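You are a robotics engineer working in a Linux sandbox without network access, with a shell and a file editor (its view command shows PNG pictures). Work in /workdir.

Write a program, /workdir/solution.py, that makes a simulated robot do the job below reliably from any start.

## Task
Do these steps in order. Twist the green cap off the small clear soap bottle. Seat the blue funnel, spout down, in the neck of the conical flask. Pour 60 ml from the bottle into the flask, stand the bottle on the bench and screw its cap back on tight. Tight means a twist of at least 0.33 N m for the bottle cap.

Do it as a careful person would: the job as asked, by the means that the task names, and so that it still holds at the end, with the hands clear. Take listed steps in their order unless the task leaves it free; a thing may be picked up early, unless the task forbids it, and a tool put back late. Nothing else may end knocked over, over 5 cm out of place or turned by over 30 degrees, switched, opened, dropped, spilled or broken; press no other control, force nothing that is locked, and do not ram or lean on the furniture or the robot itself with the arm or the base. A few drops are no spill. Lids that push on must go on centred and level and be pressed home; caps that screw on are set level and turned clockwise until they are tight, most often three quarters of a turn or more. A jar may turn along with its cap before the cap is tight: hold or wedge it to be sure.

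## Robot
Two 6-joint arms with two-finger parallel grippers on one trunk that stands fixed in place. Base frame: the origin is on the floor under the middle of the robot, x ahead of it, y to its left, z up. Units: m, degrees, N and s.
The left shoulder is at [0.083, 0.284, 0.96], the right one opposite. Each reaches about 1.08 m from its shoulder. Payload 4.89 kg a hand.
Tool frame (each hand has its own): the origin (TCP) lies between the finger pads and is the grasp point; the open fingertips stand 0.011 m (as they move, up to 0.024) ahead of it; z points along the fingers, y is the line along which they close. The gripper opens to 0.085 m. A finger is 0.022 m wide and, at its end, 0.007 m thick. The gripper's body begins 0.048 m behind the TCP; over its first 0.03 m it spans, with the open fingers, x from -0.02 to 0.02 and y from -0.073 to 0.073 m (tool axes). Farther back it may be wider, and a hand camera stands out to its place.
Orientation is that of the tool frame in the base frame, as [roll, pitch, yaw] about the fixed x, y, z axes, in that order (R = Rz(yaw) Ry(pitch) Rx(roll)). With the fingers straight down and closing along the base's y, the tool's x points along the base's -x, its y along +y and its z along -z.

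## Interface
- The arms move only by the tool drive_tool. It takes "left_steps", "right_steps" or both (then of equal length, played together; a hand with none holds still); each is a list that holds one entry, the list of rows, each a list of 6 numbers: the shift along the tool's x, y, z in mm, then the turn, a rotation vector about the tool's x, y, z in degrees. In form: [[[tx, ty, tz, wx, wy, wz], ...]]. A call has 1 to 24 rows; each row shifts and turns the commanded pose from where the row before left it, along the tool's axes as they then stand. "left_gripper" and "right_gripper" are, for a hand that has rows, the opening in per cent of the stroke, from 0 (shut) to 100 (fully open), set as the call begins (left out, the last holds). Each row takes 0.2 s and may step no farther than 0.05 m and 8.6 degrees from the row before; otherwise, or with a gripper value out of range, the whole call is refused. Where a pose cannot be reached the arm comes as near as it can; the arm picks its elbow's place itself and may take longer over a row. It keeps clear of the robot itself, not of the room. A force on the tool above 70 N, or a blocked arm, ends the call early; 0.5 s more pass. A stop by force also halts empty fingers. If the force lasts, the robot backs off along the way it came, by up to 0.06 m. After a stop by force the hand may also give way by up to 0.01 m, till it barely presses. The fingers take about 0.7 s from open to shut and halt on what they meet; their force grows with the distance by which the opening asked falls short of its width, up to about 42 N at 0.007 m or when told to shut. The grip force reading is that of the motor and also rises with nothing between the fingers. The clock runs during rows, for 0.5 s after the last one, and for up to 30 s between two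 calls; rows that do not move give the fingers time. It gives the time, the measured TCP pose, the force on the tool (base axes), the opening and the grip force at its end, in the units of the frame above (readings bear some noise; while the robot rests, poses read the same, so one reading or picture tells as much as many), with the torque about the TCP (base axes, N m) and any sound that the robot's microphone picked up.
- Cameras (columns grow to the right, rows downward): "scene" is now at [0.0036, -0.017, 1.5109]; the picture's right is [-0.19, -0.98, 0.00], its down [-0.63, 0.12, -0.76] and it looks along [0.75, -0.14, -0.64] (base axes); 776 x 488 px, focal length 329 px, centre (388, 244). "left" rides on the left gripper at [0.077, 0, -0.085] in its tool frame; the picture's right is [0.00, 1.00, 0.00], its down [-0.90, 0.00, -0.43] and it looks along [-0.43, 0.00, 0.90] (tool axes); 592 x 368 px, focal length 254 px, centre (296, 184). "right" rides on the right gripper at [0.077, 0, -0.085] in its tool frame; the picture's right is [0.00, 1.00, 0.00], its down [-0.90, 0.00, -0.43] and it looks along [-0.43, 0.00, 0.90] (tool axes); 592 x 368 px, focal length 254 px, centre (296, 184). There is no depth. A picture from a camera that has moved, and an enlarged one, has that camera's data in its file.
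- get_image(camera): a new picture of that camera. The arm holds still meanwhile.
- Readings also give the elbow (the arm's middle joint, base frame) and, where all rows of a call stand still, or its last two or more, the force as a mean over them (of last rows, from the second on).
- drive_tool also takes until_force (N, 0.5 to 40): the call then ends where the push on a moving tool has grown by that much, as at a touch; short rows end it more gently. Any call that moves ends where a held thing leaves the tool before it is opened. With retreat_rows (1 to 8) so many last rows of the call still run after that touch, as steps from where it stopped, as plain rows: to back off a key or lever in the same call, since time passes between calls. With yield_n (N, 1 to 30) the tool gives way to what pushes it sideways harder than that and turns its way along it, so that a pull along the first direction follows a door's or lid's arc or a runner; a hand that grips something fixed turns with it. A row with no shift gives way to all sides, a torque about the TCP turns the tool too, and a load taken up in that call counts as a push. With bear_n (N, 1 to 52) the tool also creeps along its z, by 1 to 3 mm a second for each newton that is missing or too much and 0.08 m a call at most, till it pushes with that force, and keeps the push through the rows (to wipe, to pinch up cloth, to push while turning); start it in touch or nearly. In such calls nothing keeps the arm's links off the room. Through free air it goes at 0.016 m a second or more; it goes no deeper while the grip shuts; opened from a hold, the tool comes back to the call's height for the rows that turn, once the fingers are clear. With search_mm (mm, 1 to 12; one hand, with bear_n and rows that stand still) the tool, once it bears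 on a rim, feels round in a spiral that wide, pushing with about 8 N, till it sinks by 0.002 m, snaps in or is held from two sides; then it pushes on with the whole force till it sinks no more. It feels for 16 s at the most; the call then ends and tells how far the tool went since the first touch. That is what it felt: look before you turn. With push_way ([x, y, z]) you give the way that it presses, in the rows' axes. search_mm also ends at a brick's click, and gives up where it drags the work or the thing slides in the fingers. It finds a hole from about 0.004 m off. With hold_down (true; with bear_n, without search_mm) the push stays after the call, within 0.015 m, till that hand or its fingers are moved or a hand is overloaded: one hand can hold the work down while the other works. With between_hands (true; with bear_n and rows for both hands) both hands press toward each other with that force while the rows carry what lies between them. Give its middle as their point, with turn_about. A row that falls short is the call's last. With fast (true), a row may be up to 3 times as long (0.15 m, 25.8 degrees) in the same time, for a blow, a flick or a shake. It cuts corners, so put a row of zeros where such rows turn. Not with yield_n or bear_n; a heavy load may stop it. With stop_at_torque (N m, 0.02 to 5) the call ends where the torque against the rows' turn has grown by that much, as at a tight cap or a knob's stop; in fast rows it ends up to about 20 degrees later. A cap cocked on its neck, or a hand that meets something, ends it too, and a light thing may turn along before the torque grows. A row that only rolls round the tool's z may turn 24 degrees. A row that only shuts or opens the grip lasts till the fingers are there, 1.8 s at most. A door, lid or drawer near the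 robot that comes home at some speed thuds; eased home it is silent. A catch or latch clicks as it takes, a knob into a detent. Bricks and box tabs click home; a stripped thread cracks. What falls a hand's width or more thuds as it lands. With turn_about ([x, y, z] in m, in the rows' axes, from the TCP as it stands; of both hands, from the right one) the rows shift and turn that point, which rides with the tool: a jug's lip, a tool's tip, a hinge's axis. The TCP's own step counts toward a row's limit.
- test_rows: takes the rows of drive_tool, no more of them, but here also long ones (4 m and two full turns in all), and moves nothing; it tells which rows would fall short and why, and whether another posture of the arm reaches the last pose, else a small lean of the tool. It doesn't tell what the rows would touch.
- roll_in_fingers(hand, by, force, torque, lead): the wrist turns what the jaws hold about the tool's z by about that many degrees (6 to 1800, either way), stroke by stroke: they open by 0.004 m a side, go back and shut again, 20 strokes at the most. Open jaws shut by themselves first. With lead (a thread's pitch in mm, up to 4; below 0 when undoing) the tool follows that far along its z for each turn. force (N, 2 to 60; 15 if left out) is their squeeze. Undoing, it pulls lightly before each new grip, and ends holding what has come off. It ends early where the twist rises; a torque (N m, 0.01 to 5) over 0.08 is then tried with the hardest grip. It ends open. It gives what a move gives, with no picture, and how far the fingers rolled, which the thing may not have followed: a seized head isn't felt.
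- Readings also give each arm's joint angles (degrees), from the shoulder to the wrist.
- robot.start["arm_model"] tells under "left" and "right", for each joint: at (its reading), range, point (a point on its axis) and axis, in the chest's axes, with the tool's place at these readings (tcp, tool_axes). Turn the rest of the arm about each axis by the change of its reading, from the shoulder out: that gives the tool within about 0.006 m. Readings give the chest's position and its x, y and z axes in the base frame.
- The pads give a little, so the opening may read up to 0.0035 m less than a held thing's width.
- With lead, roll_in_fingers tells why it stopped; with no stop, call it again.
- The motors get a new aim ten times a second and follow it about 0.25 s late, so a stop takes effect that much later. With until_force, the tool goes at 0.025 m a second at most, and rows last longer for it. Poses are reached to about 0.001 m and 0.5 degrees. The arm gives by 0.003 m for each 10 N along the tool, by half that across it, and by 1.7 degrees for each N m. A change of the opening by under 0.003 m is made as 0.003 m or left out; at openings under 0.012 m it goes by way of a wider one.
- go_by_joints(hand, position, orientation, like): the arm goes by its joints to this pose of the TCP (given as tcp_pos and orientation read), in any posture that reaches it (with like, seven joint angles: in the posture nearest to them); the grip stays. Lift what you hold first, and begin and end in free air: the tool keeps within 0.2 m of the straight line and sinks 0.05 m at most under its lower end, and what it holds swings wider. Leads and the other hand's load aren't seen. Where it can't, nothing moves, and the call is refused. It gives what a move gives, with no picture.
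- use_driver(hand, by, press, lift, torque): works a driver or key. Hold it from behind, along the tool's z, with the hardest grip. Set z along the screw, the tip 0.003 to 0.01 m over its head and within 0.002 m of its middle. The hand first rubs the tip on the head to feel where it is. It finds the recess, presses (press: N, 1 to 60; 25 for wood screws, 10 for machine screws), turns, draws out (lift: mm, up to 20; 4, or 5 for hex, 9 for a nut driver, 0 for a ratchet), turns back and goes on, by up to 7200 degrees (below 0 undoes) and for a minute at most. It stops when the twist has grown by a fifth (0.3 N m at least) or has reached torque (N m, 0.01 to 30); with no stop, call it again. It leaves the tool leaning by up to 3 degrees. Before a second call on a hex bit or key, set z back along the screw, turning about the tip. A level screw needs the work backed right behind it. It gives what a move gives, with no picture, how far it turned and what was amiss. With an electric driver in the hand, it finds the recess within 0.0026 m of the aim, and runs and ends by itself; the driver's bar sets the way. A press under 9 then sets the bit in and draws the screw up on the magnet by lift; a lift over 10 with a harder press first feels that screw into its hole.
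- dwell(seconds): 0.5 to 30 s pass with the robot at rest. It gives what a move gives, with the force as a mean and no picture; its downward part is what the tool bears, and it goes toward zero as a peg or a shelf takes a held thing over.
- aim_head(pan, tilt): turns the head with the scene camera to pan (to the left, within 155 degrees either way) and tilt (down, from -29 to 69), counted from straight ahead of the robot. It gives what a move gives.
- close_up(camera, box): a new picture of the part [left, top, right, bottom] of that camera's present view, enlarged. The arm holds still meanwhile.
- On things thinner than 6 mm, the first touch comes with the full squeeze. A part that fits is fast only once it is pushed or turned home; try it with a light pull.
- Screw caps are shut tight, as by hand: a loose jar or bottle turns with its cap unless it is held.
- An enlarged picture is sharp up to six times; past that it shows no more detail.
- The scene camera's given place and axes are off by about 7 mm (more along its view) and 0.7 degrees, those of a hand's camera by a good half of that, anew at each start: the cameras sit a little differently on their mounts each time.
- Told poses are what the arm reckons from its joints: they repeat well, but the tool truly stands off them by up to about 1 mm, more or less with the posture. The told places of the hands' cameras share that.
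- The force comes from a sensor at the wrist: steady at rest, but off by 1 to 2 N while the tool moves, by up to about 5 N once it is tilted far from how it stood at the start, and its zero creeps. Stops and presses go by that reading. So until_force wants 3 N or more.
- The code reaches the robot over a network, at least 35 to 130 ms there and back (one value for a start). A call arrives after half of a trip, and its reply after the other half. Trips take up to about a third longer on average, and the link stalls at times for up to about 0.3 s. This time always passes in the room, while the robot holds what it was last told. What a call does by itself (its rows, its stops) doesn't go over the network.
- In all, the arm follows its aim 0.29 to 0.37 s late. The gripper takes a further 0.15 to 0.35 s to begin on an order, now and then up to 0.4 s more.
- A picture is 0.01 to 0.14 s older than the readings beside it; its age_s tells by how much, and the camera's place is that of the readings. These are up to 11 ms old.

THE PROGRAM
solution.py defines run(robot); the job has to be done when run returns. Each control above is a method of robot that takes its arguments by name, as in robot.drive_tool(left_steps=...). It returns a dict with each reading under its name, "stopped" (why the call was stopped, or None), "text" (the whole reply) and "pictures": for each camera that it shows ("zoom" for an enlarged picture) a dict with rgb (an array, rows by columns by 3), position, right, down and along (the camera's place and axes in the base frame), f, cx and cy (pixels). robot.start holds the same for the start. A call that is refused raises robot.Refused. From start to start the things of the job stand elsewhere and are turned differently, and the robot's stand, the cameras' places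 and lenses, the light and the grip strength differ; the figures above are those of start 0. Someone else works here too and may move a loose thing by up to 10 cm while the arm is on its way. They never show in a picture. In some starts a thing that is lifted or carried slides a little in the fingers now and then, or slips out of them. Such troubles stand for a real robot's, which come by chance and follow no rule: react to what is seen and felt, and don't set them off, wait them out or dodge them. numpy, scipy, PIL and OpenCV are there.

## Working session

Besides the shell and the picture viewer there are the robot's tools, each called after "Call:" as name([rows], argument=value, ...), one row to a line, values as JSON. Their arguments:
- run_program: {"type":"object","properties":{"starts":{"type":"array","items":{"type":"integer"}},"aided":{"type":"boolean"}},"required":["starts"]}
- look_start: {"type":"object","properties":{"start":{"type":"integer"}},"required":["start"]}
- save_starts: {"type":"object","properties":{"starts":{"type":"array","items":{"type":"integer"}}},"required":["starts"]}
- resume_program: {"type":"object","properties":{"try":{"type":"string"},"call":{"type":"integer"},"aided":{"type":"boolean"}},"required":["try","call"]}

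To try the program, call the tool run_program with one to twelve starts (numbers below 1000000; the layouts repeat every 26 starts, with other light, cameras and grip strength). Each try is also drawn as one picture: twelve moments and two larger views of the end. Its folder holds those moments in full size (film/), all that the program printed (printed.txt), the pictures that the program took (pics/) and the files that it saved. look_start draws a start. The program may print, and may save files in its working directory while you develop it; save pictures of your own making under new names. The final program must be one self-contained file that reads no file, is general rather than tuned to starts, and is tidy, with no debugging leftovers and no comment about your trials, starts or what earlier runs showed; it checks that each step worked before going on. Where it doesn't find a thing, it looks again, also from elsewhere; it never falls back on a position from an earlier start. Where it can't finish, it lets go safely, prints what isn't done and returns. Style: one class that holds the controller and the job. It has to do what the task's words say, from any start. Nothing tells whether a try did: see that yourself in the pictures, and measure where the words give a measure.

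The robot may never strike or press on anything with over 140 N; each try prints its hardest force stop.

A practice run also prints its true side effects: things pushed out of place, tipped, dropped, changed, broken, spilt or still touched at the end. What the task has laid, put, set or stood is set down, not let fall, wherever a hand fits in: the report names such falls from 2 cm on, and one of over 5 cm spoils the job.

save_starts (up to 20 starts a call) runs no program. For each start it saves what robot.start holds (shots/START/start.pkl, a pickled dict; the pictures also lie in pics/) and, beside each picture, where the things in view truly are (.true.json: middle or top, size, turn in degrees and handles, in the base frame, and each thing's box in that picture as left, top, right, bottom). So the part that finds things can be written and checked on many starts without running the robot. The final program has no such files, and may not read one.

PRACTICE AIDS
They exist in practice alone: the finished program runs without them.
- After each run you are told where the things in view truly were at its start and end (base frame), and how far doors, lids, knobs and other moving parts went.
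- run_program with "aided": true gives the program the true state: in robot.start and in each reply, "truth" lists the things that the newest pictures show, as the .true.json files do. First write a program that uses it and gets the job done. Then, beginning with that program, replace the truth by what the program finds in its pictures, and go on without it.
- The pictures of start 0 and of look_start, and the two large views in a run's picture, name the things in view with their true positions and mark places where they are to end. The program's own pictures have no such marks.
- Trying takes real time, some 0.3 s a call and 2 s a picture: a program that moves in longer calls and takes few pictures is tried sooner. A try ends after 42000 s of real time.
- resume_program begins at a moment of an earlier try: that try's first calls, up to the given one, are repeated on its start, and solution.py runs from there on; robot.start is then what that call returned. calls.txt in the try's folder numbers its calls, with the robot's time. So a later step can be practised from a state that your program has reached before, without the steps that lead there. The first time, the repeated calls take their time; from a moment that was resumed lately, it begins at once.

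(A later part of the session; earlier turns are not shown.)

```bash
cd /workdir; sed -n 420,860p job.py
```

```text
    def fingers(self, hand, opening):
        self.follow(hand, [self.pose(hand)] * 2, opening)
        return self.read[hand + '_width']

    def take(self, hand, name, least, most):
        """Shuts the fingers on a thing and checks its width."""
        origin, axis = self.where(name)
        width = self.fingers(hand, 0)
        if not least <= width <= most:
            self.astray.add(name)
            raise RuntimeError(f'the {hand} fingers shut to {width:.4f} m, not on the {name}')
        p, R = self.pose(hand)
        load = SimpleNamespace(name=name, origin=R.T @ (origin - p), axis=R.T @ axis, width=width)
        if width > 0.012:
            load.origin[1] -= (load.origin - load.origin @ load.axis * load.axis)[1]
        self.held[hand] = load
        self.doubt[name] = 0.002 ** 2 * np.eye(2)
        self.fallen.pop(name, None)

    def let_go(self, hand, opening):
        load = self.held[hand]
        p, R = self.pose(hand)
        self.things[load.name] = (p + R @ load.origin, R @ load.axis)
        self.held[hand] = None
        self.doubt[load.name] = 0.005 ** 2 * np.eye(2)
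        self.fingers(hand, opening)

    # ------------------------------------------------------------------ seeing

    def camera(self, name, picture=None):
        """A camera's true place and axes, and its picture in the tints that bring out the things."""
        shift, twist = self.mount[name]
        told = picture or self.lens[name]
        axes = np.column_stack([told['right'], told['down'], told['along']])
        eye = np.array(told['position'])
        if name != 'scene':
            p, R = self.pose(name)
            eye, axes = p + R @ EYE, axes if picture else R @ EYE_AXES
        view = SimpleNamespace(name=name, eye=eye + axes @ shift, axes=axes @ twist, f=told['f'], rgb=told['rgb'],
                               centre=np.array([told['cx'], told['cy']]), size=np.array(told['rgb'].shape[1::-1]))
        if picture:
            red, green, blue = np.log(cv2.GaussianBlur(told['rgb'].astype(np.float32), (0, 0), 0.8) + 12).transpose(2, 0, 1)
            light = red + green + blue
            view.blinds = np.vstack([self.standing_balls(hand)[:6 if hand == name else None] for hand in SIDE])
            watery = (blue + green - 2 * red) / 0.07 - light / 0.5
            # The clear bottle is a little bluer than the bench, and less so than what is truly blue.
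            view.tints = np.stack([-light / 0.24, (green - (red + blue) / 2) / 0.12, (blue - red) / 0.25, watery,
                                   -abs(watery - self.plain[name] - 6)])
            view.blurred = {1: view.tints}
        return view

    @staticmethod
    def project(view, points):
        seen = (points - view.eye) @ view.axes
        return view.centre + view.f * seen[..., :2] / np.maximum(seen[..., 2:], 1e-3)

    def picture(self, name, box=None):
        if box is None:
            picture = self.call('get_image', camera=name)['pictures'][name]
            self.lens[name] = picture
        else:
            picture = self.call('close_up', camera=name, box=[int(v) for v in box])['pictures']['zoom']
        return self.camera(name, picture)

    def close_up(self, name, point, radius):
        """An enlarged picture of a ball of space, or None if that camera does not see it."""
        view = self.camera(name)
        depth = (point - view.eye) @ view.axes[:, 2]
        centre = self.project(view, point)
        if depth < 0.03 or np.any(centre < 5) or np.any(centre > view.size - 5):
            return None
        stretch = norm(point - view.eye) / depth
        half = np.clip(view.f * radius * stretch / depth, view.size[1] / 12, view.size[1] / 2) * view.size / view.size[1]
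        corner = np.clip(centre - half, 0, view.size - 2 * half)
        return self.picture(name, [*corner, *(corner + 2 * half)])

    @staticmethod
    def behind(balls, eye, points):
        """For each point, whether one of the balls stands between it and the eye."""
        ways = points - eye
        t = np.clip(ways @ (balls[:, :3] - eye).T / (ways ** 2).sum(1)[:, None], 0, 1)
        return np.any(norm(eye + t[..., None] * ways[:, None] - balls[:, :3], axis=2) < 0.7 * balls[:, 3], axis=1)

    def hidden(self, name, point):
        """Whether an arm stands between a camera and a point."""
        balls = np.vstack([self.standing_balls(hand) for hand in SIDE if hand != name])
        return self.behind(balls, self.camera(name).eye, point[None])[0]

    def silhouette(self, shape, origin, axis, eye):
        """Points on a shape's silhouette as seen from `eye`, with their outward normals, radial ways and heights."""
        r, s = np.array(shape).T
        high = (eye - origin) @ axis
        x, y, _ = self.frame(axis, eye - origin).T
        far = (eye - origin) @ x
        length = np.hypot(np.diff(r), np.diff(s))
        out, up = np.diff(s) / length, -np.diff(r) / length
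        step = length.sum() / 70
        marks = []
        for i in range(len(length)):
            cosine = (out[i] * r[i] + up[i] * (s[i] - high)) / (out[i] * far + 1e-12)
            if abs(cosine) < 1:
                count = max(1, int(length[i] / step))
                marks += [(r[i] + t * (r[i + 1] - r[i]), s[i] + t * (s[i + 1] - s[i]), sign * np.arccos(cosine), out[i], up[i])
                          for t in (np.arange(count) + 0.5) / count for sign in (1, -1)]
            if i and out[i - 1] * up[i] > up[i - 1] * out[i]:
                for a in np.linspace(0, 2 * np.pi, max(12, int(2 * np.pi * r[i] / step)), endpoint=False):
                    before, after = (out[j] * (r[i] - far * np.cos(a)) + up[j] * (s[i] - high) for j in (i - 1, i))
                    if before * after < 0:
                        marks.append((r[i], s[i], a, abs(after) * out[i - 1] + abs(before) * out[i],
                                      abs(after) * up[i - 1] + abs(before) * up[i]))
        radius, height, around, outward, upward = np.array(marks).T[..., None]
        radial = np.cos(around) * x + np.sin(around) * y
        points, normals = origin + radius * radial + height * axis, outward * radial + upward * axis
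        rays = (points - eye) / norm(points - eye, axis=1)[:, None]
        probes = points[:, None] + np.linspace(-1, 1, 61)[:, None] * s[-1] * rays[:, None] - origin
        along = probes @ axis
        covered = norm(probes - along[..., None] * axis, axis=2) < np.interp(along, s[1:-1], r[1:-1], 0, 0) - 0.0004
        free = ~covered.any(1)
        return points[free], normals[free], radial[free], height[free]

    def outline(self, name, origin, axis, eye):
        """Edge marks of a thing as seen from `eye`: points, outward normals and the tint that shows them."""
        points, normals, radial, height = self.silhouette(SHAPES[name], origin, axis, eye)
        clear = np.full(len(points), True)
        if name == 'bottle':
            # The label hides its middle, and lower down the liquid shows better than the wall round it.
            clear = abs(height[:, 0] - 0.044) > 0.031
            within = points - (0.002 * radial - 0.0045 * (height == 0) * axis)
            points, normals = np.vstack([points, within]), np.vstack([normals, normals])
            clear = np.r_[clear & (height[:, 0] > 0.044), clear & (height[:, 0] < 0.044)]
        if name == 'flask':
            # The glass shows as a double line at the sides; of its foot only the floor within shows.
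            within, outward, _, high = self.silhouette(FLASK_INSIDE, origin, axis, eye)
            points, normals = np.vstack([points, within]), np.vstack([normals, outward])
            clear = np.r_[abs(radial @ self.frame(axis, eye - origin)[:, 0]) < 0.6, high[:, 0] < 0.134]
        return points[clear], normals[clear], np.full(clear.sum(), TINT[name])

    @staticmethod
    def flat_normals(view, normals):
        flat = normals @ view.axes[:, :2]
        return flat / norm(flat, axis=1)[:, None]

    def scan(self, view, marks, shifts, blur=1.0):
        """How well edge marks fit the picture when they are moved by each of the shifts."""
        points, normals, tints = marks
        blur = round(2 * blur) / 2
        if blur not in view.blurred:
            view.blurred[blur] = np.stack([cv2.GaussianBlur(tint, (0, 0), blur * 0.7) for tint in view.tints])
        images = view.blurred[blur]
        normals = self.flat_normals(view, normals) * (blur + 0.3)
        pixels = self.project(view, points + shifts[:, None])
        inner, outer = (np.clip((pixels + sign * normals).astype(int), 0, view.size - 1) for sign in (-1, 1))
        rise = images[tints, inner[..., 1], inner[..., 0]] - images[tints, outer[..., 1], outer[..., 0]]
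        return np.clip(rise, -1, 1).mean(1)

    def edges(self, view, marks, reach):
        """For each mark: how far out (m) the picture's edge lies, how clear it is, a pixel's size, and if it is in sight."""
        points, normals, tints = marks
        pixel = ((points - view.eye) @ view.axes[:, 2]).clip(0.01) / view.f
        span = np.clip(reach / np.median(pixel), 2, 60)
        steps = np.arange(-np.ceil(span) - 1.5, np.ceil(span) + 2, 0.5)
        start = self.project(view, points)
        spots = start[:, None] + self.flat_normals(view, normals)[:, None] * steps[:, None] - 0.5
        values = np.zeros(spots.shape[:2])
        for tint in set(tints):
            chosen = tints == tint
            values[chosen] = map_coordinates(view.tints[tint], spots[chosen].T[::-1], order=1, mode='nearest').T
        rise, steps = values[:, :-6] - values[:, 6:], steps[3:-3]
        peak = (np.sign(rise) * np.sqrt(abs(rise)) * np.exp(-0.4 * (steps / span) ** 2)).argmax(1).clip(1, len(steps) - 2)
        rows = np.arange(len(peak))
        for _ in range(2):
            peak = (peak + np.stack([rise[rows, peak + k] for k in (-1, 0, 1)]).argmax(0) - 1).clip(1, len(steps) - 2)
        before, at, after = (rise[rows, peak + k] for k in (-1, 0, 1))
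        offset = steps[peak] + 0.5 * np.clip((before - after) / (2 * np.minimum(before - 2 * at + after, -1e-6)), -1, 1)
        seen = np.all((start > 3) & (start < view.size - 3), axis=1) & ~self.behind(view.blinds, view.eye, points)
        slant = norm(normals @ view.axes[:, :2], axis=1) / norm(normals, axis=1)
        return offset * pixel * slant, np.clip(at, 0, 1) * seen, pixel, seen

    def align(self, views, marks_from, pivot, axes, spread, reach, start=np.zeros(3)):
        """Moves a rigid model until its edge marks lie on the pictures' edges.

        `spread` is how far it may be expected to shift (m) along `axes` and to turn (degrees) about them.
        Returns the shift, the rotation about the pivot, and for each view the share of marks that fit."""
        scale = np.r_[spread[:3], np.radians(spread[3:])]
        state = np.r_[axes.T @ start, 0, 0, 0] / np.maximum(scale, 1e-9)
        for narrowing in (1, 0.7, 0.4, 0.25, 0.15, 0.1, 0.1):
            shift = axes @ (state * scale)[:3]
            rotation = Rotation.from_rotvec(axes @ (state * scale)[3:]).as_matrix()
            slopes, misses, trusts, tolerances, shares = [], [], [], [], []
            for view in views:
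                points, normals, tints = marks_from(rotation.T @ (view.eye - pivot - shift) + pivot)
                arms = (points - pivot) @ rotation.T
                normals = normals @ rotation.T / norm(normals, axis=1)[:, None]
                miss, clear, pixel, seen = self.edges(view, (pivot + shift + arms, normals, tints), reach * narrowing)
                fitting = (abs(miss) < np.maximum(1.3 * pixel, 0.0008 * len(views))) * np.clip(2 * clear, 0, 1)
                shares.append(fitting.mean() / max(seen.mean(), 0.6))
                slopes.append(np.c_[normals @ axes, np.cross(arms, normals) @ axes] * scale)
                misses.append(miss)
                trusts.append(clear / (pixel + 0.0005 * pixel * view.f) ** 2)
                tolerances.append(np.maximum(0.7 * pixel, 0.35 * reach * narrowing))
            slope, miss, trust, tolerance = map(np.concatenate, (slopes, misses, trusts, tolerances))
            change = np.zeros(6)
            for _ in range(5):
                weight = trust / (1 + ((miss - slope @ change) / tolerance) ** 2) ** 2
                change = np.linalg.solve(slope.T @ (slope * weight[:, None]) + np.eye(6), slope.T @ (weight * miss) - state)
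            state = state + change
        return axes @ (state * scale)[:3], Rotation.from_rotvec(axes @ (state * scale)[3:]).as_matrix(), shares

    def remount(self, view, marks_from, shifts, spread, reach, blur):
        """Corrects a camera's mounting so that things whose places are known appear where they are."""
        start = shifts[self.scan(view, marks_from(view.eye), shifts, blur).argmax()]
        shift, rotation, (share,) = self.align([view], marks_from, view.eye, view.axes, spread, reach, start)
        if share > 0.45:
            old_shift, old_twist = self.mount[view.name]
            self.mount[view.name] = (old_shift - old_twist @ view.axes.T @ rotation.T @ shift,
                                     old_twist @ view.axes.T @ rotation.T @ view.axes)
        return share > 0.45

    def calibrate_hand(self, hand):
        """Measures a hand camera's mounting from the open fingers in its picture."""
        view = self.picture(hand, [136, 168, 456, 367])
        view.blinds = view.blinds[:0]
        p, R = self.pose(hand)
        R = view.axes @ self.mount[hand][1].T @ EYE_AXES.T
        lines = np.vstack([FINGER_EDGES, FINGER_EDGES * [1, -1, 1]]) @ R.T
        first, last, darker = (np.repeat(lines[:, i], 8, axis=0) for i in range(3))
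        points = p + first + np.tile(np.linspace(0, 1, 8), len(lines))[:, None] * (last - first)

        def marks_from(eye):
            normals = np.cross(points - eye, last - first)
            return points, -np.sign((normals * darker).sum(1))[:, None] * normals, np.full(len(points), DARK)

        shifts = self.grid(13, 11, 15) / 1000 @ R.T
        return self.remount(view, marks_from, shifts, [0.004] * 3 + [0.25] * 3, 0.001, 3)

    def standing(self, name, spot):
        """Origin and axis of a thing that rests in its present way at a spot of the bench."""
        if name == 'funnel' and self.seated:
            return np.r_[spot[:2], BENCH + FUNNEL_SEAT], -UP
        height, axis = self.fallen.get(name, (CAP_SEAT * (name == 'cap' and self.capped), UP))
        return np.r_[spot[:2], BENCH + height], axis

    def resting(self, name, spot):
        """The origins and axes with which a thing can rest on the bench, its middle over a spot."""
        ways = [(0, UP)] + [(0.017, -UP)] * (name == 'cap')
        if name in LYING:
            ways += [(LYING[name][0], self.aim(azimuth, LYING[name][1])[:, 2]) for azimuth in range(0, 360, 15)]
        return [(np.r_[spot[:2] - axis[:2] * SHAPES[name][-1][1] / 2, BENCH + height], axis) for height, axis in ways]

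    def search(self, view, name, around, span):
        """The likeliest spots for a standing thing within `span` of a spot, best first."""
        found = []
        step = 0.003
        block = self.grid(10, 10, 0) * step
        for dx in np.arange(-span[0], span[0] + 0.03, 20 * step):
            for dy in np.arange(-span[1], span[1] + 0.03, 20 * step):
                origin, axis = self.standing(name, around[:2] + [dx, dy])
                centre = self.project(view, origin)
                if np.all((centre > -20) & (centre < view.size + 20)):
                    blur = max(1, 0.002 * view.f / norm(origin - view.eye))
                    scores = self.scan(view, self.outline(name, origin, axis, view.eye), block, blur)
                    found.append((scores.max(), origin + block[scores.argmax()]))
        spots = []
        for score, spot in sorted(found, key=lambda item: -item[0]):
            if score > 0.2 and all(norm(spot - earlier) > 0.02 for earlier in spots):
                spots.append(spot)
        return spots[:4]

    def confirm(self, camera, name, spot, margin=0.006):
        """Looks closely at a spot. If the thing rests there, gives its origin, the doubt about it and the share that fits."""
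        origin, axis = self.standing(name, spot)
        radius, height = np.max(SHAPES[name], axis=0)
        centre = origin + axis * height / 2
        view = None if self.hidden(camera, centre) else self.close_up(camera, centre, np.hypot(radius, height / 2) + margin)
        if view is None:
            return None
        count = int(margin / 0.0015)
        start = self.likeliest(name, [view], [(0, origin, axis)], self.grid(count, count, 1) * 0.0015, 0.0015)[1] - origin
        lean = 3 * (name == 'funnel' and self.seated)
        shift, _, (share,) = self.align([view], lambda eye: self.outline(name, origin, axis, eye), centre, np.eye(3),
                                        [0.02, 0.02, 0.001, lean, lean, 0], 0.003 + 0.001 * lean, start)
        # A camera tells direction well and distance poorly; the known height makes up for that unless the view is flat.
        distance, ray = norm(centre - view.eye), self.unit(centre - view.eye)
        along = np.outer(ray, ray)
        weight = (np.eye(3) - along) / (0.001 + 0.003 * distance) ** 2 + along / (0.001 + 0.03 * distance) ** 2
        doubt = np.linalg.inv(weight[:2, :2])
        origin = origin + np.r_[shift[:2] + doubt @ weight[:2, 2] * shift[2], 0]
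        self.note('confirm', camera, name, origin.round(4), round(share, 2), shift[2].round(4))
        return SimpleNamespace(origin=origin, doubt=doubt, share=share) if share > 0.5 else None

    def note(self, *what):
        pass

    def overview(self):
        return self.close_up('scene', np.array([0.92, 0.02, BENCH + 0.03]), 0.36)

    def by_distance(self, point, first=None):
        return sorted(self.mount, key=lambda camera: (camera != first, norm(self.camera(camera).eye - point)))

    def find(self, name, cameras):
        """Finds a resting thing from where the cameras are now: at its last place, else anywhere."""
        known = self.owner(name) in self.things
        around = self.where(name)[0] if known else MIDDLE
        if known and any(self.sighted(mark, self.confirm(camera, mark, around, 0.009), 0.7)
                         for camera in cameras for mark in self.marks(name)):
            return True
        for camera in cameras:
            view = self.overview() if camera == 'scene' else self.picture(camera)
            for mark in self.marks(name):
                for spot in self.search(view, mark, around, (0.15, 0.15) if known else (0.3, 0.48)):
                    if self.vacant(mark, spot) and self.sighted(mark, self.confirm(camera, mark, spot)):
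                        return True
        return False

    def sighted(self, name, sight, clear=0):
        """Weighs a sighting against what was known. One at odds with that counts only if so `clear` a share fits."""
        if sight is None:
            return False
        owner = self.owner(name)
        origin, doubt = sight.origin, sight.doubt
        if owner in self.doubt:
            before, vague = self.where(name)[0], self.doubt[owner] + 0.0007 ** 2 * np.eye(2)
            change = (origin - before)[:2]
            weight = np.linalg.inv(vague + doubt)
            if change @ weight @ change < 3 ** 2:
                origin, doubt = before[:2] + vague @ weight @ change, vague @ weight @ doubt
            elif sight.share < clear:
                return False
        self.doubt[owner] = doubt
        self.put(name, *self.standing(name, origin))
        return True

    def owner(self, name):
        """The thing that this one sits on, or else itself."""
        return 'bottle' if name == 'cap' and self.capped else 'flask' if name == 'funnel' and self.seated else name

    def vacant(self, name, origin):
        """Whether no other known thing stands at this place."""
        others = [other for other in self.things if self.owner(other) != self.owner(name) and not self.holder_of(other)]
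        return all(norm(self.where(other)[0][:2] - origin[:2]) > 0.04 for other in others)

    def map_bench(self, view):
        """Finds the bench's front edge and the near corner of the blue machine in the head camera's picture."""
        x, y = np.arange(0.45, 1.25, 0.003), np.arange(-0.35, 0.7, 0.003)

        def from_above(tint, height):
            pixels = self.project(view, np.stack(np.broadcast_arrays(x[:, None], y, height), -1)) - 0.5
            return cv2.remap(view.tints[tint], *pixels.astype(np.float32).transpose(2, 0, 1), cv2.INTER_LINEAR,
                             borderMode=cv2.BORDER_REPLICATE)

        darkness = np.median(from_above(DARK, BENCH)[:, y < 0.25], axis=1)
        darker = darkness > np.median(darkness[(x > 0.8) & (x < 1.1)]) + 4
        self.edge = x[darker & (x < 0.85)].max(initial=0.5) + 0.01
        blueness = from_above(BLUE, BENCH + 0.012)
        blue = (blueness > np.median(blueness[x > self.edge]) + 1.6) & (x[:, None] > self.edge + 0.03)
        count, labels, stats, _ = cv2.connectedComponentsWithStats(
            cv2.morphologyEx(blue.astype(np.uint8), cv2.MORPH_OPEN, np.ones((5, 5))))
        for label in range(1, count):
            if stats[label, cv2.CC_STAT_AREA] * 0.003 ** 2 > 0.025:
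                rows, columns = np.nonzero(labels == label)
                self.machine = np.array([np.percentile(x[rows], 0.5), np.percentile(y[columns], 0.3)])

    def take_tint(self, camera):
        """Notes how blue the bare bench looks to a camera."""
        view = self.picture(camera)
        pixels = self.project(view, MIDDLE + self.grid(4, 8, 0) * 0.025).astype(int)
        columns, rows = pixels[np.all((pixels >= 0) & (pixels < view.size), axis=1)].T
        tints = view.tints[:, rows, columns]
        self.plain[camera] = np.median(tints[WATERY, tints[DARK] < np.median(tints[DARK]) + 0.5])

    def survey(self):
        """Calibrates the cameras and finds the things, the bench's edge and the machine."""
        self.call('aim_head', pan=0, tilt=38)
        for hand in SIDE:
            self.go(hand, *self.lookout(hand, 1), step=0.04, swing=7, opening=100)
        self.call('dwell', seconds=0.5)
        for camera in self.mount:
            self.take_tint(camera)
        for hand in SIDE:
            if not self.calibrate_hand(hand):
                self.lean_in(hand)
                self.calibrate_hand(hand)
                self.park(hand)
        exact = {}
        for name in ('funnel', 'cap', 'flask'):
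            if not self.find(name, ['scene']) and not any(self.find(name, cameras) for cameras in self.vantages(MIDDLE)):
                raise RuntimeError(f'the {name} was not found')
            for camera in sorted(SIDE, key=self.by_distance(self.where(name)[0]).index):
                sight = self.confirm(camera, name, self.where(name)[0], 0.036)
                if sight:
                    self.doubt.pop(self.owner(name))
                    self.sighted(name, sight)
                    exact[name] = sight.origin
                    break
        for hand in SIDE:
            self.park(hand)
        if not exact:
            raise RuntimeError('the hand cameras made nothing out')
        view = self.overview()

        def marks_from(eye):
            return [np.concatenate(part) for part in zip(*(self.outline(n, o, UP, eye) for n, o in exact.items()))]

        shifts = self.grid(26, 26, 0) * 0.0015 @ view.axes.T
        ok = self.remount(view, marks_from, shifts, [0.004, 0.004, 0.008, 0.45, 0.45, 0.45], 0.008, 2)
        self.note('scene calibrated', ok, list(exact), self.plain)
        self.map_bench(self.picture('scene'))

    def vantages(self, point, first=None):
        """Yields cameras to look with: as they are, then with the free arms drawn back, then from over the bench."""
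        yield self.by_distance(point, first)
        free = [hand for hand in SIDE if not self.held[hand]]
        for hand in free:
            self.park(hand)
        yield self.by_distance(point)
        for hand in free:
            self.lean_in(hand)
            yield [hand]
            self.park(hand)

    def marks(self, name):
        """The things that show where this one is, the best first."""
        if name == 'bottle' and self.capped:
            return ['cap']
        return ['flask', 'funnel'] if name == 'flask' and self.seated else [name]

    def locate(self, name, hand=None):
        """Finds a resting thing anew, best with the camera of the hand that has to do with it."""
        if not any(self.find(name, cameras) for cameras in self.vantages(self.middle(name), hand)):
            raise RuntimeError(f'the {name} was not found')
        return self.where(name)[0]

    def review(self, target, point):
        """Looks again at the other things that stand round a point; tells whether one of them was moved."""
        moved = False
        for name in list(self.things):
            before = self.where(name)[0]
            if self.owner(name) == name != self.owner(target) and not self.holder_of(name) and norm((before - point)[:2]) < 0.25:
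                self.find(name, [c for c in self.by_distance(before) if not self.hidden(c, self.middle(name))][:2])
                moved |= norm(self.where(name)[0] - before) > 0.012
```

```bash
cd /workdir; sed -n 860,1300p job.py
```

```text
                moved |= norm(self.where(name)[0] - before) > 0.012
        return moved

    def views_of(self, name, cameras, margin):
        radius, height = np.max(SHAPES[name], axis=0)
        centre = self.middle(name)
        views = [self.close_up(camera, centre, np.hypot(radius, height / 2) + margin)
                 for camera in cameras if not self.hidden(camera, centre)]
        return [view for view in views if view]

    def refine(self, name, views, origin, axis, shift, tilt):
        """Fits a thing's place and lean to pictures; gives them, and the best share of its outline that fits."""
        height = SHAPES[name][-1][1]
        pivot = origin + axis * height / 2
        move, rotation, shares = self.align(views, lambda eye: self.outline(name, origin, axis, eye), pivot,
                                            self.frame(axis, LEFT + 0.3 * AHEAD), [shift] * 3 + [tilt, tilt, 0],
                                            shift + np.radians(tilt) * height / 2)
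        self.note('refine', name, move.round(4), round(self.angle(axis, rotation @ axis), 2), np.round(shares, 2))
        return pivot + move + rotation @ (origin - pivot), rotation @ axis, max(shares)

    def likeliest(self, name, views, guesses, shifts, grain, stiffness=0):
        """Tries guesses (cost, origin, axis) at all the shifts; gives the best as (score, origin, axis)."""
        best = (-np.inf, None, None)
        for cost, origin, axis in guesses:
            scores = -cost - stiffness * np.minimum(norm(shifts, axis=1), 0.014)
            for view in views:
                blur = max(1, 0.65 * grain * view.f / norm(origin - view.eye))
                scores += self.scan(view, self.outline(name, origin, axis, view.eye), shifts, blur) / len(views)
            if scores.max() > best[0]:
                best = (scores.max(), origin + shifts[scores.argmax()], axis)
        return best

    def examine(self, hand):
        """Measures how a thing lies in a hand, where it may have slid and swung between the pads."""
        load = self.held[hand]
        name, long_slide = load.name, load.name == 'bottle' and self.flip(hand) < 0
        views = self.views_of(name, self.mount, 0.04 if long_slide else 0.012)
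        if not views:
            return False
        origin, axis = self.where(name)
        p, R = self.pose(hand)
        swings = [(abs(swing), self.turn(R[:, 1], swing)) for swing in range(-20, 21, 2)]
        guesses = [((0.012 if long_slide else 0.004) * swing, p + turned @ (origin - p), turned @ axis) for swing, turned in swings]
        shifts = self.grid(22, 0, 8) * 0.002 - (0.08 + load.origin[0]) * AHEAD if long_slide else self.grid(8, 0, 8) * 0.002
        best = self.likeliest(name, views, guesses, shifts @ R.T, 0.002, 7 if long_slide else 5)
        *found, share = self.refine(name, views, *best[1:], 0.002, 1.5)
        self.note('examine', name, (R.T @ (found[0] - origin)).round(4), round(self.angle(axis, found[1]), 1), round(best[0], 2))
        if share > 0.4:
            self.put(name, *found)
        return share > 0.4

    def perched(self, name, origin, axis, rise):
        """Measures a thing that should sit on another, perhaps askew or up to `rise` too high. None if it is not there."""
        with self.supposing():
            self.things[name] = (origin, axis)
            views = self.views_of(name, self.mount, 0.016)
        if not views:
            return None
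        pivot = origin + axis * SHAPES[name][-1][1] / 2
        leans = [(np.hypot(x, y), self.turn([x, y, 1e-6], np.hypot(x, y))) for x, y, _ in self.grid(2, 2, 0) * 6]
        guesses = [(0.003 * lean, pivot + turned @ (origin - pivot), turned @ axis) for lean, turned in leans]
        best = self.likeliest(name, views, guesses, self.grid(3, 3, 1 + round(rise / 0.004)) * 0.002 + rise / 2 * UP, 0.002, 3)
        *found, share = self.refine(name, views, *best[1:], 0.002, 2)
        return found if share > 0.5 else None

    def hollow(self, views, origin, axis):
        """Whether the cap's open end is the one that this axis points to: it shows a light rim round a dark inside."""
        view = max(views, key=lambda v: abs(self.unit(v.eye - origin) @ axis))
        facing = (view.eye - origin) @ axis > 0
        x, y, _ = self.frame(axis, view.eye - origin).T
        around = np.radians(np.linspace(-70, 70, 15))[:, None, None]
        rings = origin + 0.017 * facing * axis + np.arange(0.012, 0.0185, 0.0005)[:, None] * (np.cos(around) * x + np.sin(around) * y)
        dark = np.median(map_coordinates(view.tints[DARK], self.project(view, rings).T[::-1] - 0.5, order=1, mode='nearest'), axis=1)
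        self.note('hollow', view.name, facing, dark.round(1))
        return (np.median(dark[:7]) - dark[8:].min() > 2.5) == facing

    def trace(self, name, cameras):
        """Searches the bench for a thing that may lie in any way, and notes how it lies."""
        for camera in sorted(cameras, key='scene'.__ne__):
            view = self.overview() if camera == 'scene' else self.picture(camera)
            tiles = [tile for tile in self.grid(2, 4, 0) * 0.12 + [self.edge + 0.27, 0, BENCH]
                     if np.all(abs(self.project(view, tile) - view.centre) < view.size * 0.6)]
            found = [self.likeliest(name, [view], [(0, *rest) for rest in self.resting(name, tile)], self.grid(15, 15, 0) * 0.004, 0.004)
                     for tile in tiles]
            for _, *rest in sorted(found, key=lambda item: -item[0])[:3]:
                self.things[name] = rest
                views = self.views_of(name, self.mount, 0.015)
                if not views:
                    continue
                guesses = [(0, *rest) for rest in self.resting(name, self.middle(name))]
                _, *rest = self.likeliest(name, views, guesses, self.grid(7, 7, 0) * 0.002, 0.002)
                origin, axis, share = self.refine(name, views, *rest, 0.002, 4)
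                if share > 0.55:
                    if abs(axis[2]) > 0.9:
                        origin, axis = np.r_[origin[:2], rest[0][2]], rest[1]
                    if name == 'cap' and self.hollow(views, origin, axis):
                        origin, axis = origin + 0.017 * axis, -axis
                    self.things[name] = (origin, axis)
                    if axis[2] < 0.9:
                        self.fallen[name] = (origin[2] - BENCH, axis)
                    return True
        return False

    def retrieve(self, name):
        """Finds out where and how a thing has come to rest that got away from a hand."""
        self.fallen.pop(name, None)
        self.doubt.pop(name, None)
        self.things[name] = self.standing(name, self.where(name)[0])
        if name not in LYING:
            return self.locate(name)
        if name == 'cap':
            found = self.perched(name, self.locate('bottle') + CAP_SEAT * UP, UP, 0.016)
            if found:
                self.fallen[name] = (found[0][2] - BENCH, UP)
                self.things[name] = (found[0], UP)
        else:
            found = self.seated = self.perched(name, self.locate('flask') + FUNNEL_SEAT * UP, -UP, 0) is not None
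        if not found and not any(self.trace(name, cameras) for cameras in self.vantages(self.middle(name))):
            raise RuntimeError(f'the {name} was not found again')

    # ------------------------------------------------------------------ picking and placing

    def choose(self, hand, flip, options, skip=(), width=None):
        """Of (cost, poses) options, the one with the most clearance for its cost, as (merit, poses)."""
        best = (-1, None)
        for cost, poses in sorted(options, key=lambda option: option[0]):
            if ROOMY - cost <= best[0]:
                break
            room = self.room(hand, poses, flip, skip, width)
            if room > 0.004:
                descent = self.line(hand, poses[0], self.cruise(hand, *poses[0], flip), flip, step=0.05)
                room = min(room, ROOMY, self.room(hand, descent, flip, skip, width))
                stretch = max(0, 25 - min(self.posture(hand, p, R, flip).joints[3] for p, R in poses))
                if room > 0.004 and room - cost - 0.0005 * stretch > best[0]:
                    best = (room - cost - 0.0005 * stretch, poses)
        return best

    @staticmethod
    def run_in(p, R, length):
        return [(p - back * R[:, 2], R) for back in (length, length / 2, 0)]

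    def bottle_grasp(self, hand, origin, height=STEADY_GRIP):
        """Level fingers round the bottle's body."""
        p = np.r_[origin[:2], BENCH + height]
        options = []
        for swing in range(-72, 73, 6):
            R = self.aim(self.bearing(hand, p) + swing, 7, 180)
            options += [(0.0001 * abs(swing) + 0.15 * (0.07 - length), self.run_in(p - 0.006 * R[:, 2], R, length))
                        for length in (0.07, 0.02)]
        return self.choose(hand, -1, options, ('bottle', 'arm'), 0.085)

    def cap_grasp(self, hand, origin, facing=None):
        """Upright fingers round the cap, with the camera looking toward `facing` if that can be."""
        p = origin + CAP_GRIP * UP
        facing = self.bearing(hand, p) if facing is None else facing
        options = [(0.0001 * abs(swing), self.run_in(p, self.aim(facing + swing, 90), 0.06)) for swing in range(-90, 91, 15)]
        return self.choose(hand, 1, options, ('cap', 'bottle', 'arm') if origin[2] > BENCH + 0.1 else ('cap', 'arm'), 0.06)

    def slanting_grasp(self, hand, name, origin):
        """Slanting fingers round the slim end of a thing: the funnel's spout, a neck or the cap."""
        origin, axis = self.standing(name, origin)
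        heading = np.degrees(np.arctan2(axis[1], axis[0]))
        if abs(axis[2]) > 0.9:
            height, back, pitches = {'funnel': (0.103, 0.005, (45, 55, 35)), 'bottle': (0.135, 0.009, (45, 55, 35)),
                                     'flask': (0.12, 0.005, (45, 55, 35)), 'cap': (0.017, 0.013, (55, 65))}[name]
            p = np.r_[origin[:2], BENCH + height]
            ways = [(0.0001 * abs(swing), self.bearing(hand, p) + swing, pitch) for swing in range(-70, 71, 10) for pitch in pitches]
        elif name == 'funnel':
            p, back, ways = origin + 0.09 * axis, 0.013, [(0, heading + 180, pitch) for pitch in (50, 60, 70, 80)]
        else:
            p, back, ways = origin + 0.007 * axis, 0.014, [(0, heading, pitch) for pitch in (55, 70, 88)]
        options = []
        for cost, azimuth, pitch in ways:
            for roll in (0,) if name == 'funnel' and axis[2] > 0.9 else (0, 180):
                R = self.aim(azimuth, pitch, roll)
                options.append((cost + 0.0003 * abs(pitch - ways[0][2]) + 0.00002 * roll, self.run_in(p - back * R[:, 2], R, 0.07)))
        return self.choose(hand, 1, options, (name, *self.marks(name), 'arm'), 0.06)

    def reach_for(self, hand, name, flip, grasp_at, opening):
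        """Brings the open fingers round a resting thing, and looks again at each stage in case something was moved."""
        if self.flip(hand) != flip:
            self.park(hand, flip)
        for _ in range(5):
            planned = self.where(name)[0]
            poses = grasp_at(planned)[1]
            if poses is None:
                raise RuntimeError(f'no room for the {hand} hand at the {name}')
            for stage, (p, R) in enumerate((self.cruise(hand, *poses[0]), poses[0], poses[-1])):
                shift, here = self.where(name)[0] - planned, self.pose(hand)
                if stage == 0:
                    self.travel(hand, p, R, opening)
                    if self.review(name, planned):
                        break
                elif stage == 1 and norm(p - poses[-1][0]) > 0.05:
                    self.go(hand, p + shift, R)
                elif self.go(hand, p + shift, R, step=0.005, until_force=4):
                    self.go(hand, *here)
                    self.locate(name, hand)
                    break
                at = self.pose(hand)[0]
                if norm(self.locate(name, hand) - planned) > 0.012 or norm(self.pose(hand)[0] - at) > 0.01:
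                    break
            else:
                return self.trim(hand, p + self.where(name)[0] - planned, R)
        raise RuntimeError(f'the {hand} hand did not get to the {name}')

    def holding(self, hand, origin, axis, toward):
        """The tool pose that puts the load at a place, with the fingers pointing as near `toward` as can be."""
        load = self.held[hand]
        R = self.frame(axis, toward) @ self.frame(load.axis, UP if abs(load.axis[2]) < 0.95 else AHEAD).T
        return origin - R @ load.origin, R

    def touch_down(self, hand, p, R, spare=0.006):
        """Lowers the load slowly to a pose, and a little beyond, until it is borne."""
        if not self.go(hand, p + 0.004 * UP, R, step=0.003, until_force=4):
            if not self.go(hand, p - spare * UP, R, step=0.001, until_force=4):
                raise RuntimeError(f'the {self.held[hand].name} found nothing to rest on')
        return self.pose(hand)[0][2] - p[2]

    def free_spots(self, name, distances, near):
        """Spots on the bare front of the bench, first those that are near and keep these distances from other things."""
        spots = np.mgrid[0.06:0.36:0.02, -0.4:0.4:0.02, 0:1].reshape(3, -1).T + [self.edge, 0, BENCH]
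        spots = np.vstack([np.r_[near[:2], BENCH], spots])
        crowding = np.maximum(self.edge + 0.055 - spots[:, 0], 0)
        for other in self.things:
            if other != name:
                crowding += np.maximum(distances[other] - norm((spots - self.where(other)[0])[:, :2], axis=1), 0)
        if self.machine is not None:
            crowding += np.maximum(0.12 - norm(np.maximum(self.machine - spots[:, :2], 0), axis=1), 0)
        order = np.argsort(norm((spots - near)[:, :2], axis=1) + 8 * crowding)
        return spots[order[(crowding[order] < 0.06) & (spots[order, 0] > self.edge + 0.05)]]

    @contextmanager
    def supposing(self):
        """Lets a plan be tried on a changed world, which is put back afterwards."""
        kept = dict(self.things), dict(self.held), dict(self.read), self.seated
        try:
            yield
        finally:
            self.things, self.held, self.read, self.seated = kept

    def pretend_to_steady(self, hand, spot):
        """Within `supposing`: the bottle stands at a spot and this hand holds it."""
        self.held = dict.fromkeys(SIDE)
        self.things['bottle'] = (spot, UP)
        p, R = self.bottle_grasp(hand, spot)[1][-1]
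        self.held[hand] = SimpleNamespace(name='bottle', origin=R.T @ (spot - p), axis=R.T @ UP)
        self.read = {**self.read, hand + '_tcp_pos': p, hand + '_joint angles': self.posture(hand, p, R, -1).joints,
                     hand + '_orientation': Rotation.from_matrix(R).as_euler('xyz', degrees=True)}

    def stand(self, hand, spot, anyhow=False):
        """Stands the held thing on the bench, or lays it there if any way will do, and keeps hold of it."""
        self.lift(hand)
        name = self.held[hand].name
        upright = abs(self.held[hand].axis[2]) > 0.95
        options = []
        for origin, axis in self.resting(name, spot)[:None if anyhow else 1]:
            for swing in range(-72, 73, 6) if abs(axis[2]) > 0.9 else (0,):
                toward = self.level(self.bearing(hand, spot) + swing + 180 * upright) if abs(axis[2]) > 0.9 else -UP
                p, R = self.holding(hand, origin, axis, toward)
                options.append((0.0001 * abs(swing) + 0.005 * (1 - axis[2]), [(p + 0.025 * UP, R), (p, R)]))
        poses = self.choose(hand, self.flip(hand), options, ('arm',), 0.085)[1]
        if poses is None:
            raise RuntimeError(f'no room to stand the {name}')
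        load, (p, R) = self.held[hand], poses[-1]
        origin, axis = p + R @ load.origin, R @ load.axis
        self.travel(hand, *self.cruise(hand, *poses[0]))
        if self.review(name, spot) and self.room(hand, poses, skip=('arm',), width=0.085) < 0.008:
            raise RuntimeError(f'the place for the {name} is no longer free')
        self.go(hand, *poses[0])
        self.examine(hand)
        self.touch_down(hand, *self.holding(hand, origin, axis, R[:, 0 if abs(load.axis[2]) > 0.95 else 2]), 0.015)

    def release(self, hand, leave=True):
        """Lets go of a thing that stands on the bench."""
        name = self.held[hand].name
        self.let_go(hand, 100)
        self.things[name] = self.standing(name, self.where(name)[0])
        if leave:
            self.park(hand)

    def fetch(self, name, *spots):
        """Brings a thing that is awkward to get at to the best of some spots, held by its top."""
        origin = self.where(name)[0]
        hand, spot = max(((hand, spot) for hand in SIDE if not self.held[hand] for spot in spots),
                         key=lambda way: min(self.slanting_grasp(way[0], name, at)[0] for at in (origin, way[1])))
        if not self.held[OTHER[hand]]:
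            self.park(OTHER[hand])
        self.reach_for(hand, name, 1, lambda at: self.slanting_grasp(hand, name, at), 70)
        self.take(hand, name, 0.024, 0.04)
        self.stand(hand, spot)
        self.release(hand)

    # ------------------------------------------------------------------ the bottle and its cap

    def holder_of(self, name):
        return next((hand for hand, load in self.held.items() if load and load.name == name), None)

    def work_spot(self, holder):
        """Where the bottle can stand so that both hands get at it and it is out of the way, as (merit, spot)."""
        spots = self.free_spots('bottle', {'flask': 0.19, 'funnel': 0.17, 'cap': 0.13 * (not self.capped)}, self.things['bottle'][0])
        spots = spots[norm((spots - self.base(OTHER[holder]))[:, :2], axis=1) < 0.86]
        best = (-1, None)
        with self.supposing():
            self.held = dict.fromkeys(SIDE)
            for spot in spots[:80]:
                self.things['bottle'] = (spot, UP)
                merit = self.bottle_grasp(holder, spot)[0]
                if merit > best[0]:
                    merit = min(merit, self.cap_grasp(OTHER[holder], spot + CAP_SEAT * UP)[0])
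                if merit > best[0] and not self.seated:
                    merit = min(merit, self.slanting_grasp(self.funnel_hands()[0], 'funnel', self.where('funnel')[0])[0] + 0.008)
                if merit > best[0]:
                    best = (merit, spot)
                if best[0] > ROOMY - 0.008:
                    break
        return best

    def holder_merit(self, hand):
        """How well a hand suits the holding of the bottle, in view of all that is still to be done."""
        origin = self.things['bottle'][0]
        merit, spot = self.work_spot(hand)
        if spot is None:
            return -2
        with self.supposing():
            self.held = dict.fromkeys(SIDE)
            merit += max(self.bottle_grasp(hand, origin)[0], -0.01) - 0.05 * norm(spot - origin)
            if not self.seated:
                self.seated = True
                merit += self.pouring_merit(hand)
            elif not self.capped:
                self.pretend_to_steady(hand, spot)
                merit += max(self.cap_grasp(OTHER[hand], self.where('cap')[0])[0], -0.03)
        return merit

    def hold_bottle(self, hand, height):
        if self.bottle_grasp(hand, self.where('bottle')[0], height)[0] < 0.006:
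            self.fetch('bottle', self.work_spot(hand)[1])
        self.reach_for(hand, 'bottle', -1, lambda at: self.bottle_grasp(hand, at, height), 100)
        self.take(hand, 'bottle', 0.055, 0.064)

    def steady_bottle(self, holder):
        """Gets the bottle held upright on the bench where the other hand reaches its cap."""
        self.hold_bottle(holder, STEADY_GRIP)
        origin = self.where('bottle')[0]
        if not self.seated or self.cap_grasp(OTHER[holder], origin + CAP_SEAT * UP)[0] < 0.012:
            spot = self.work_spot(holder)[1]
            if norm(origin - spot) > 0.005:
                self.stand(holder, spot)
                self.release(holder, leave=False)
                self.hold_bottle(holder, STEADY_GRIP)

    def share_out(self):
        """Which hand is to hold the bottle, and which to turn its cap."""
        self.locate('bottle')
        merit, holder = max((self.holder_merit(hand), hand) for hand in SIDE)
        if merit < -1.5:
            raise RuntimeError('no free place for the bottle')
        return holder, OTHER[holder]

    def stand_bottle(self):
        """Leaves the bottle standing on the bench, if a hand has it."""
        hand = self.holder_of('bottle')
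        if hand:
            if self.where('bottle')[0][2] > BENCH + 0.006:
                spot = self.work_spot(max(SIDE, key=self.holder_merit))[1]
                self.stand(hand, self.things['bottle'][0] if spot is None else spot)
            self.release(hand)

    def unscrew(self, capper):
        """Twists the cap off the held bottle and lifts it clear."""
        self.reach_for(capper, 'cap', 1, lambda at: self.cap_grasp(capper, at), 70)
        replies = (self.call('roll_in_fingers', hand=capper, by=-900, force=40, lead=-THREAD) for _ in range(3))
        if not any('come off' in str(reply['stopped']) for reply in replies):
            raise RuntimeError('the cap did not come off')
        p = self.pose(capper)[0]
        self.capped = False
        self.things['cap'] = (p - CAP_GRIP * UP, UP)
        self.take(capper, 'cap', 0.032, 0.04)
        if self.go(capper, p + 0.035 * UP, step=0.005, until_force=8):
            self.let_go(capper, 70)
            self.capped = True
            raise RuntimeError('the cap still hangs on its thread')

    def uncap(self):
        if self.capped:
            holder, capper = self.share_out()
            self.steady_bottle(holder)
            self.unscrew(capper)
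            self.leave_cap(capper)
            self.stand_bottle()

    def cap_spot(self, hand):
        """A free spot for the cap that this hand reaches from above."""
        near = self.where('bottle')[0] - 0.1 * SIDE[hand] * LEFT
        spots = self.free_spots('cap', {'bottle': 0.16, 'flask': 0.17, 'funnel': 0.15}, near)
        for reach, merit in ((0.83, ROOMY - 0.01), (0.88, 0.012)):
            for spot in spots:
                if norm((spot - self.base(hand))[:2]) < reach and self.cap_grasp(hand, spot)[0] > merit:
                    return spot
        raise RuntimeError('no free place for the cap')

    def leave_cap(self, hand):
        """Stands the cap on the bench, open end down; if it is held by that end, the other hand takes it over first."""
        if self.held[hand].axis[2] > -0.7:
            hand = self.pass_cap(hand)
        self.stand(hand, self.cap_spot(hand))
        self.release(hand)

    def pass_cap(self, giver):
        taker = OTHER[giver]
        self.park(taker, 1)
        self.travel(giver, *self.holding(giver, np.array([0.62, 0, BENCH + 0.37]), -self.level(68 * SIDE[taker]), AHEAD))
        for back in (0.09, 0.04):
            self.examine(giver)
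            origin, axis = self.where('cap')
            across = self.pose(giver)[1][:, 1]
            R = self.frame(-axis, -across * np.sign(across[2]))
            self.go(taker, origin + (CAP_GRIP + back) * axis, R, opening=60)
        if not self.examine(giver):
            raise RuntimeError('the cap was not made out in the hand')
        origin, axis = self.where('cap')
        self.creep(taker, origin + CAP_GRIP * axis, self.frame(-axis, R[:, 0]), force=4)
        self.take(taker, 'cap', 0.032, 0.04)
        self.let_go(giver, 60)
        self.go(taker, self.pose(taker)[0] + 0.08 * axis)
        self.park(giver)
        return taker

    def pick_up_cap(self):
        """Picks up a cap that has fallen over, or back onto the neck."""
        def grasp(hand, at):
            return self.cap_grasp(hand, at) if self.where('cap')[1][2] > 0.9 else self.slanting_grasp(hand, 'cap', at)

        hand = max(SIDE, key=lambda h: grasp(h, self.where('cap')[0])[0])
        self.reach_for(hand, 'cap', 1, lambda at: grasp(hand, at), 70)
        self.take(hand, 'cap', 0.032, 0.04)

    # ------------------------------------------------------------------ the funnel

    def funnel_hands(self):
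```

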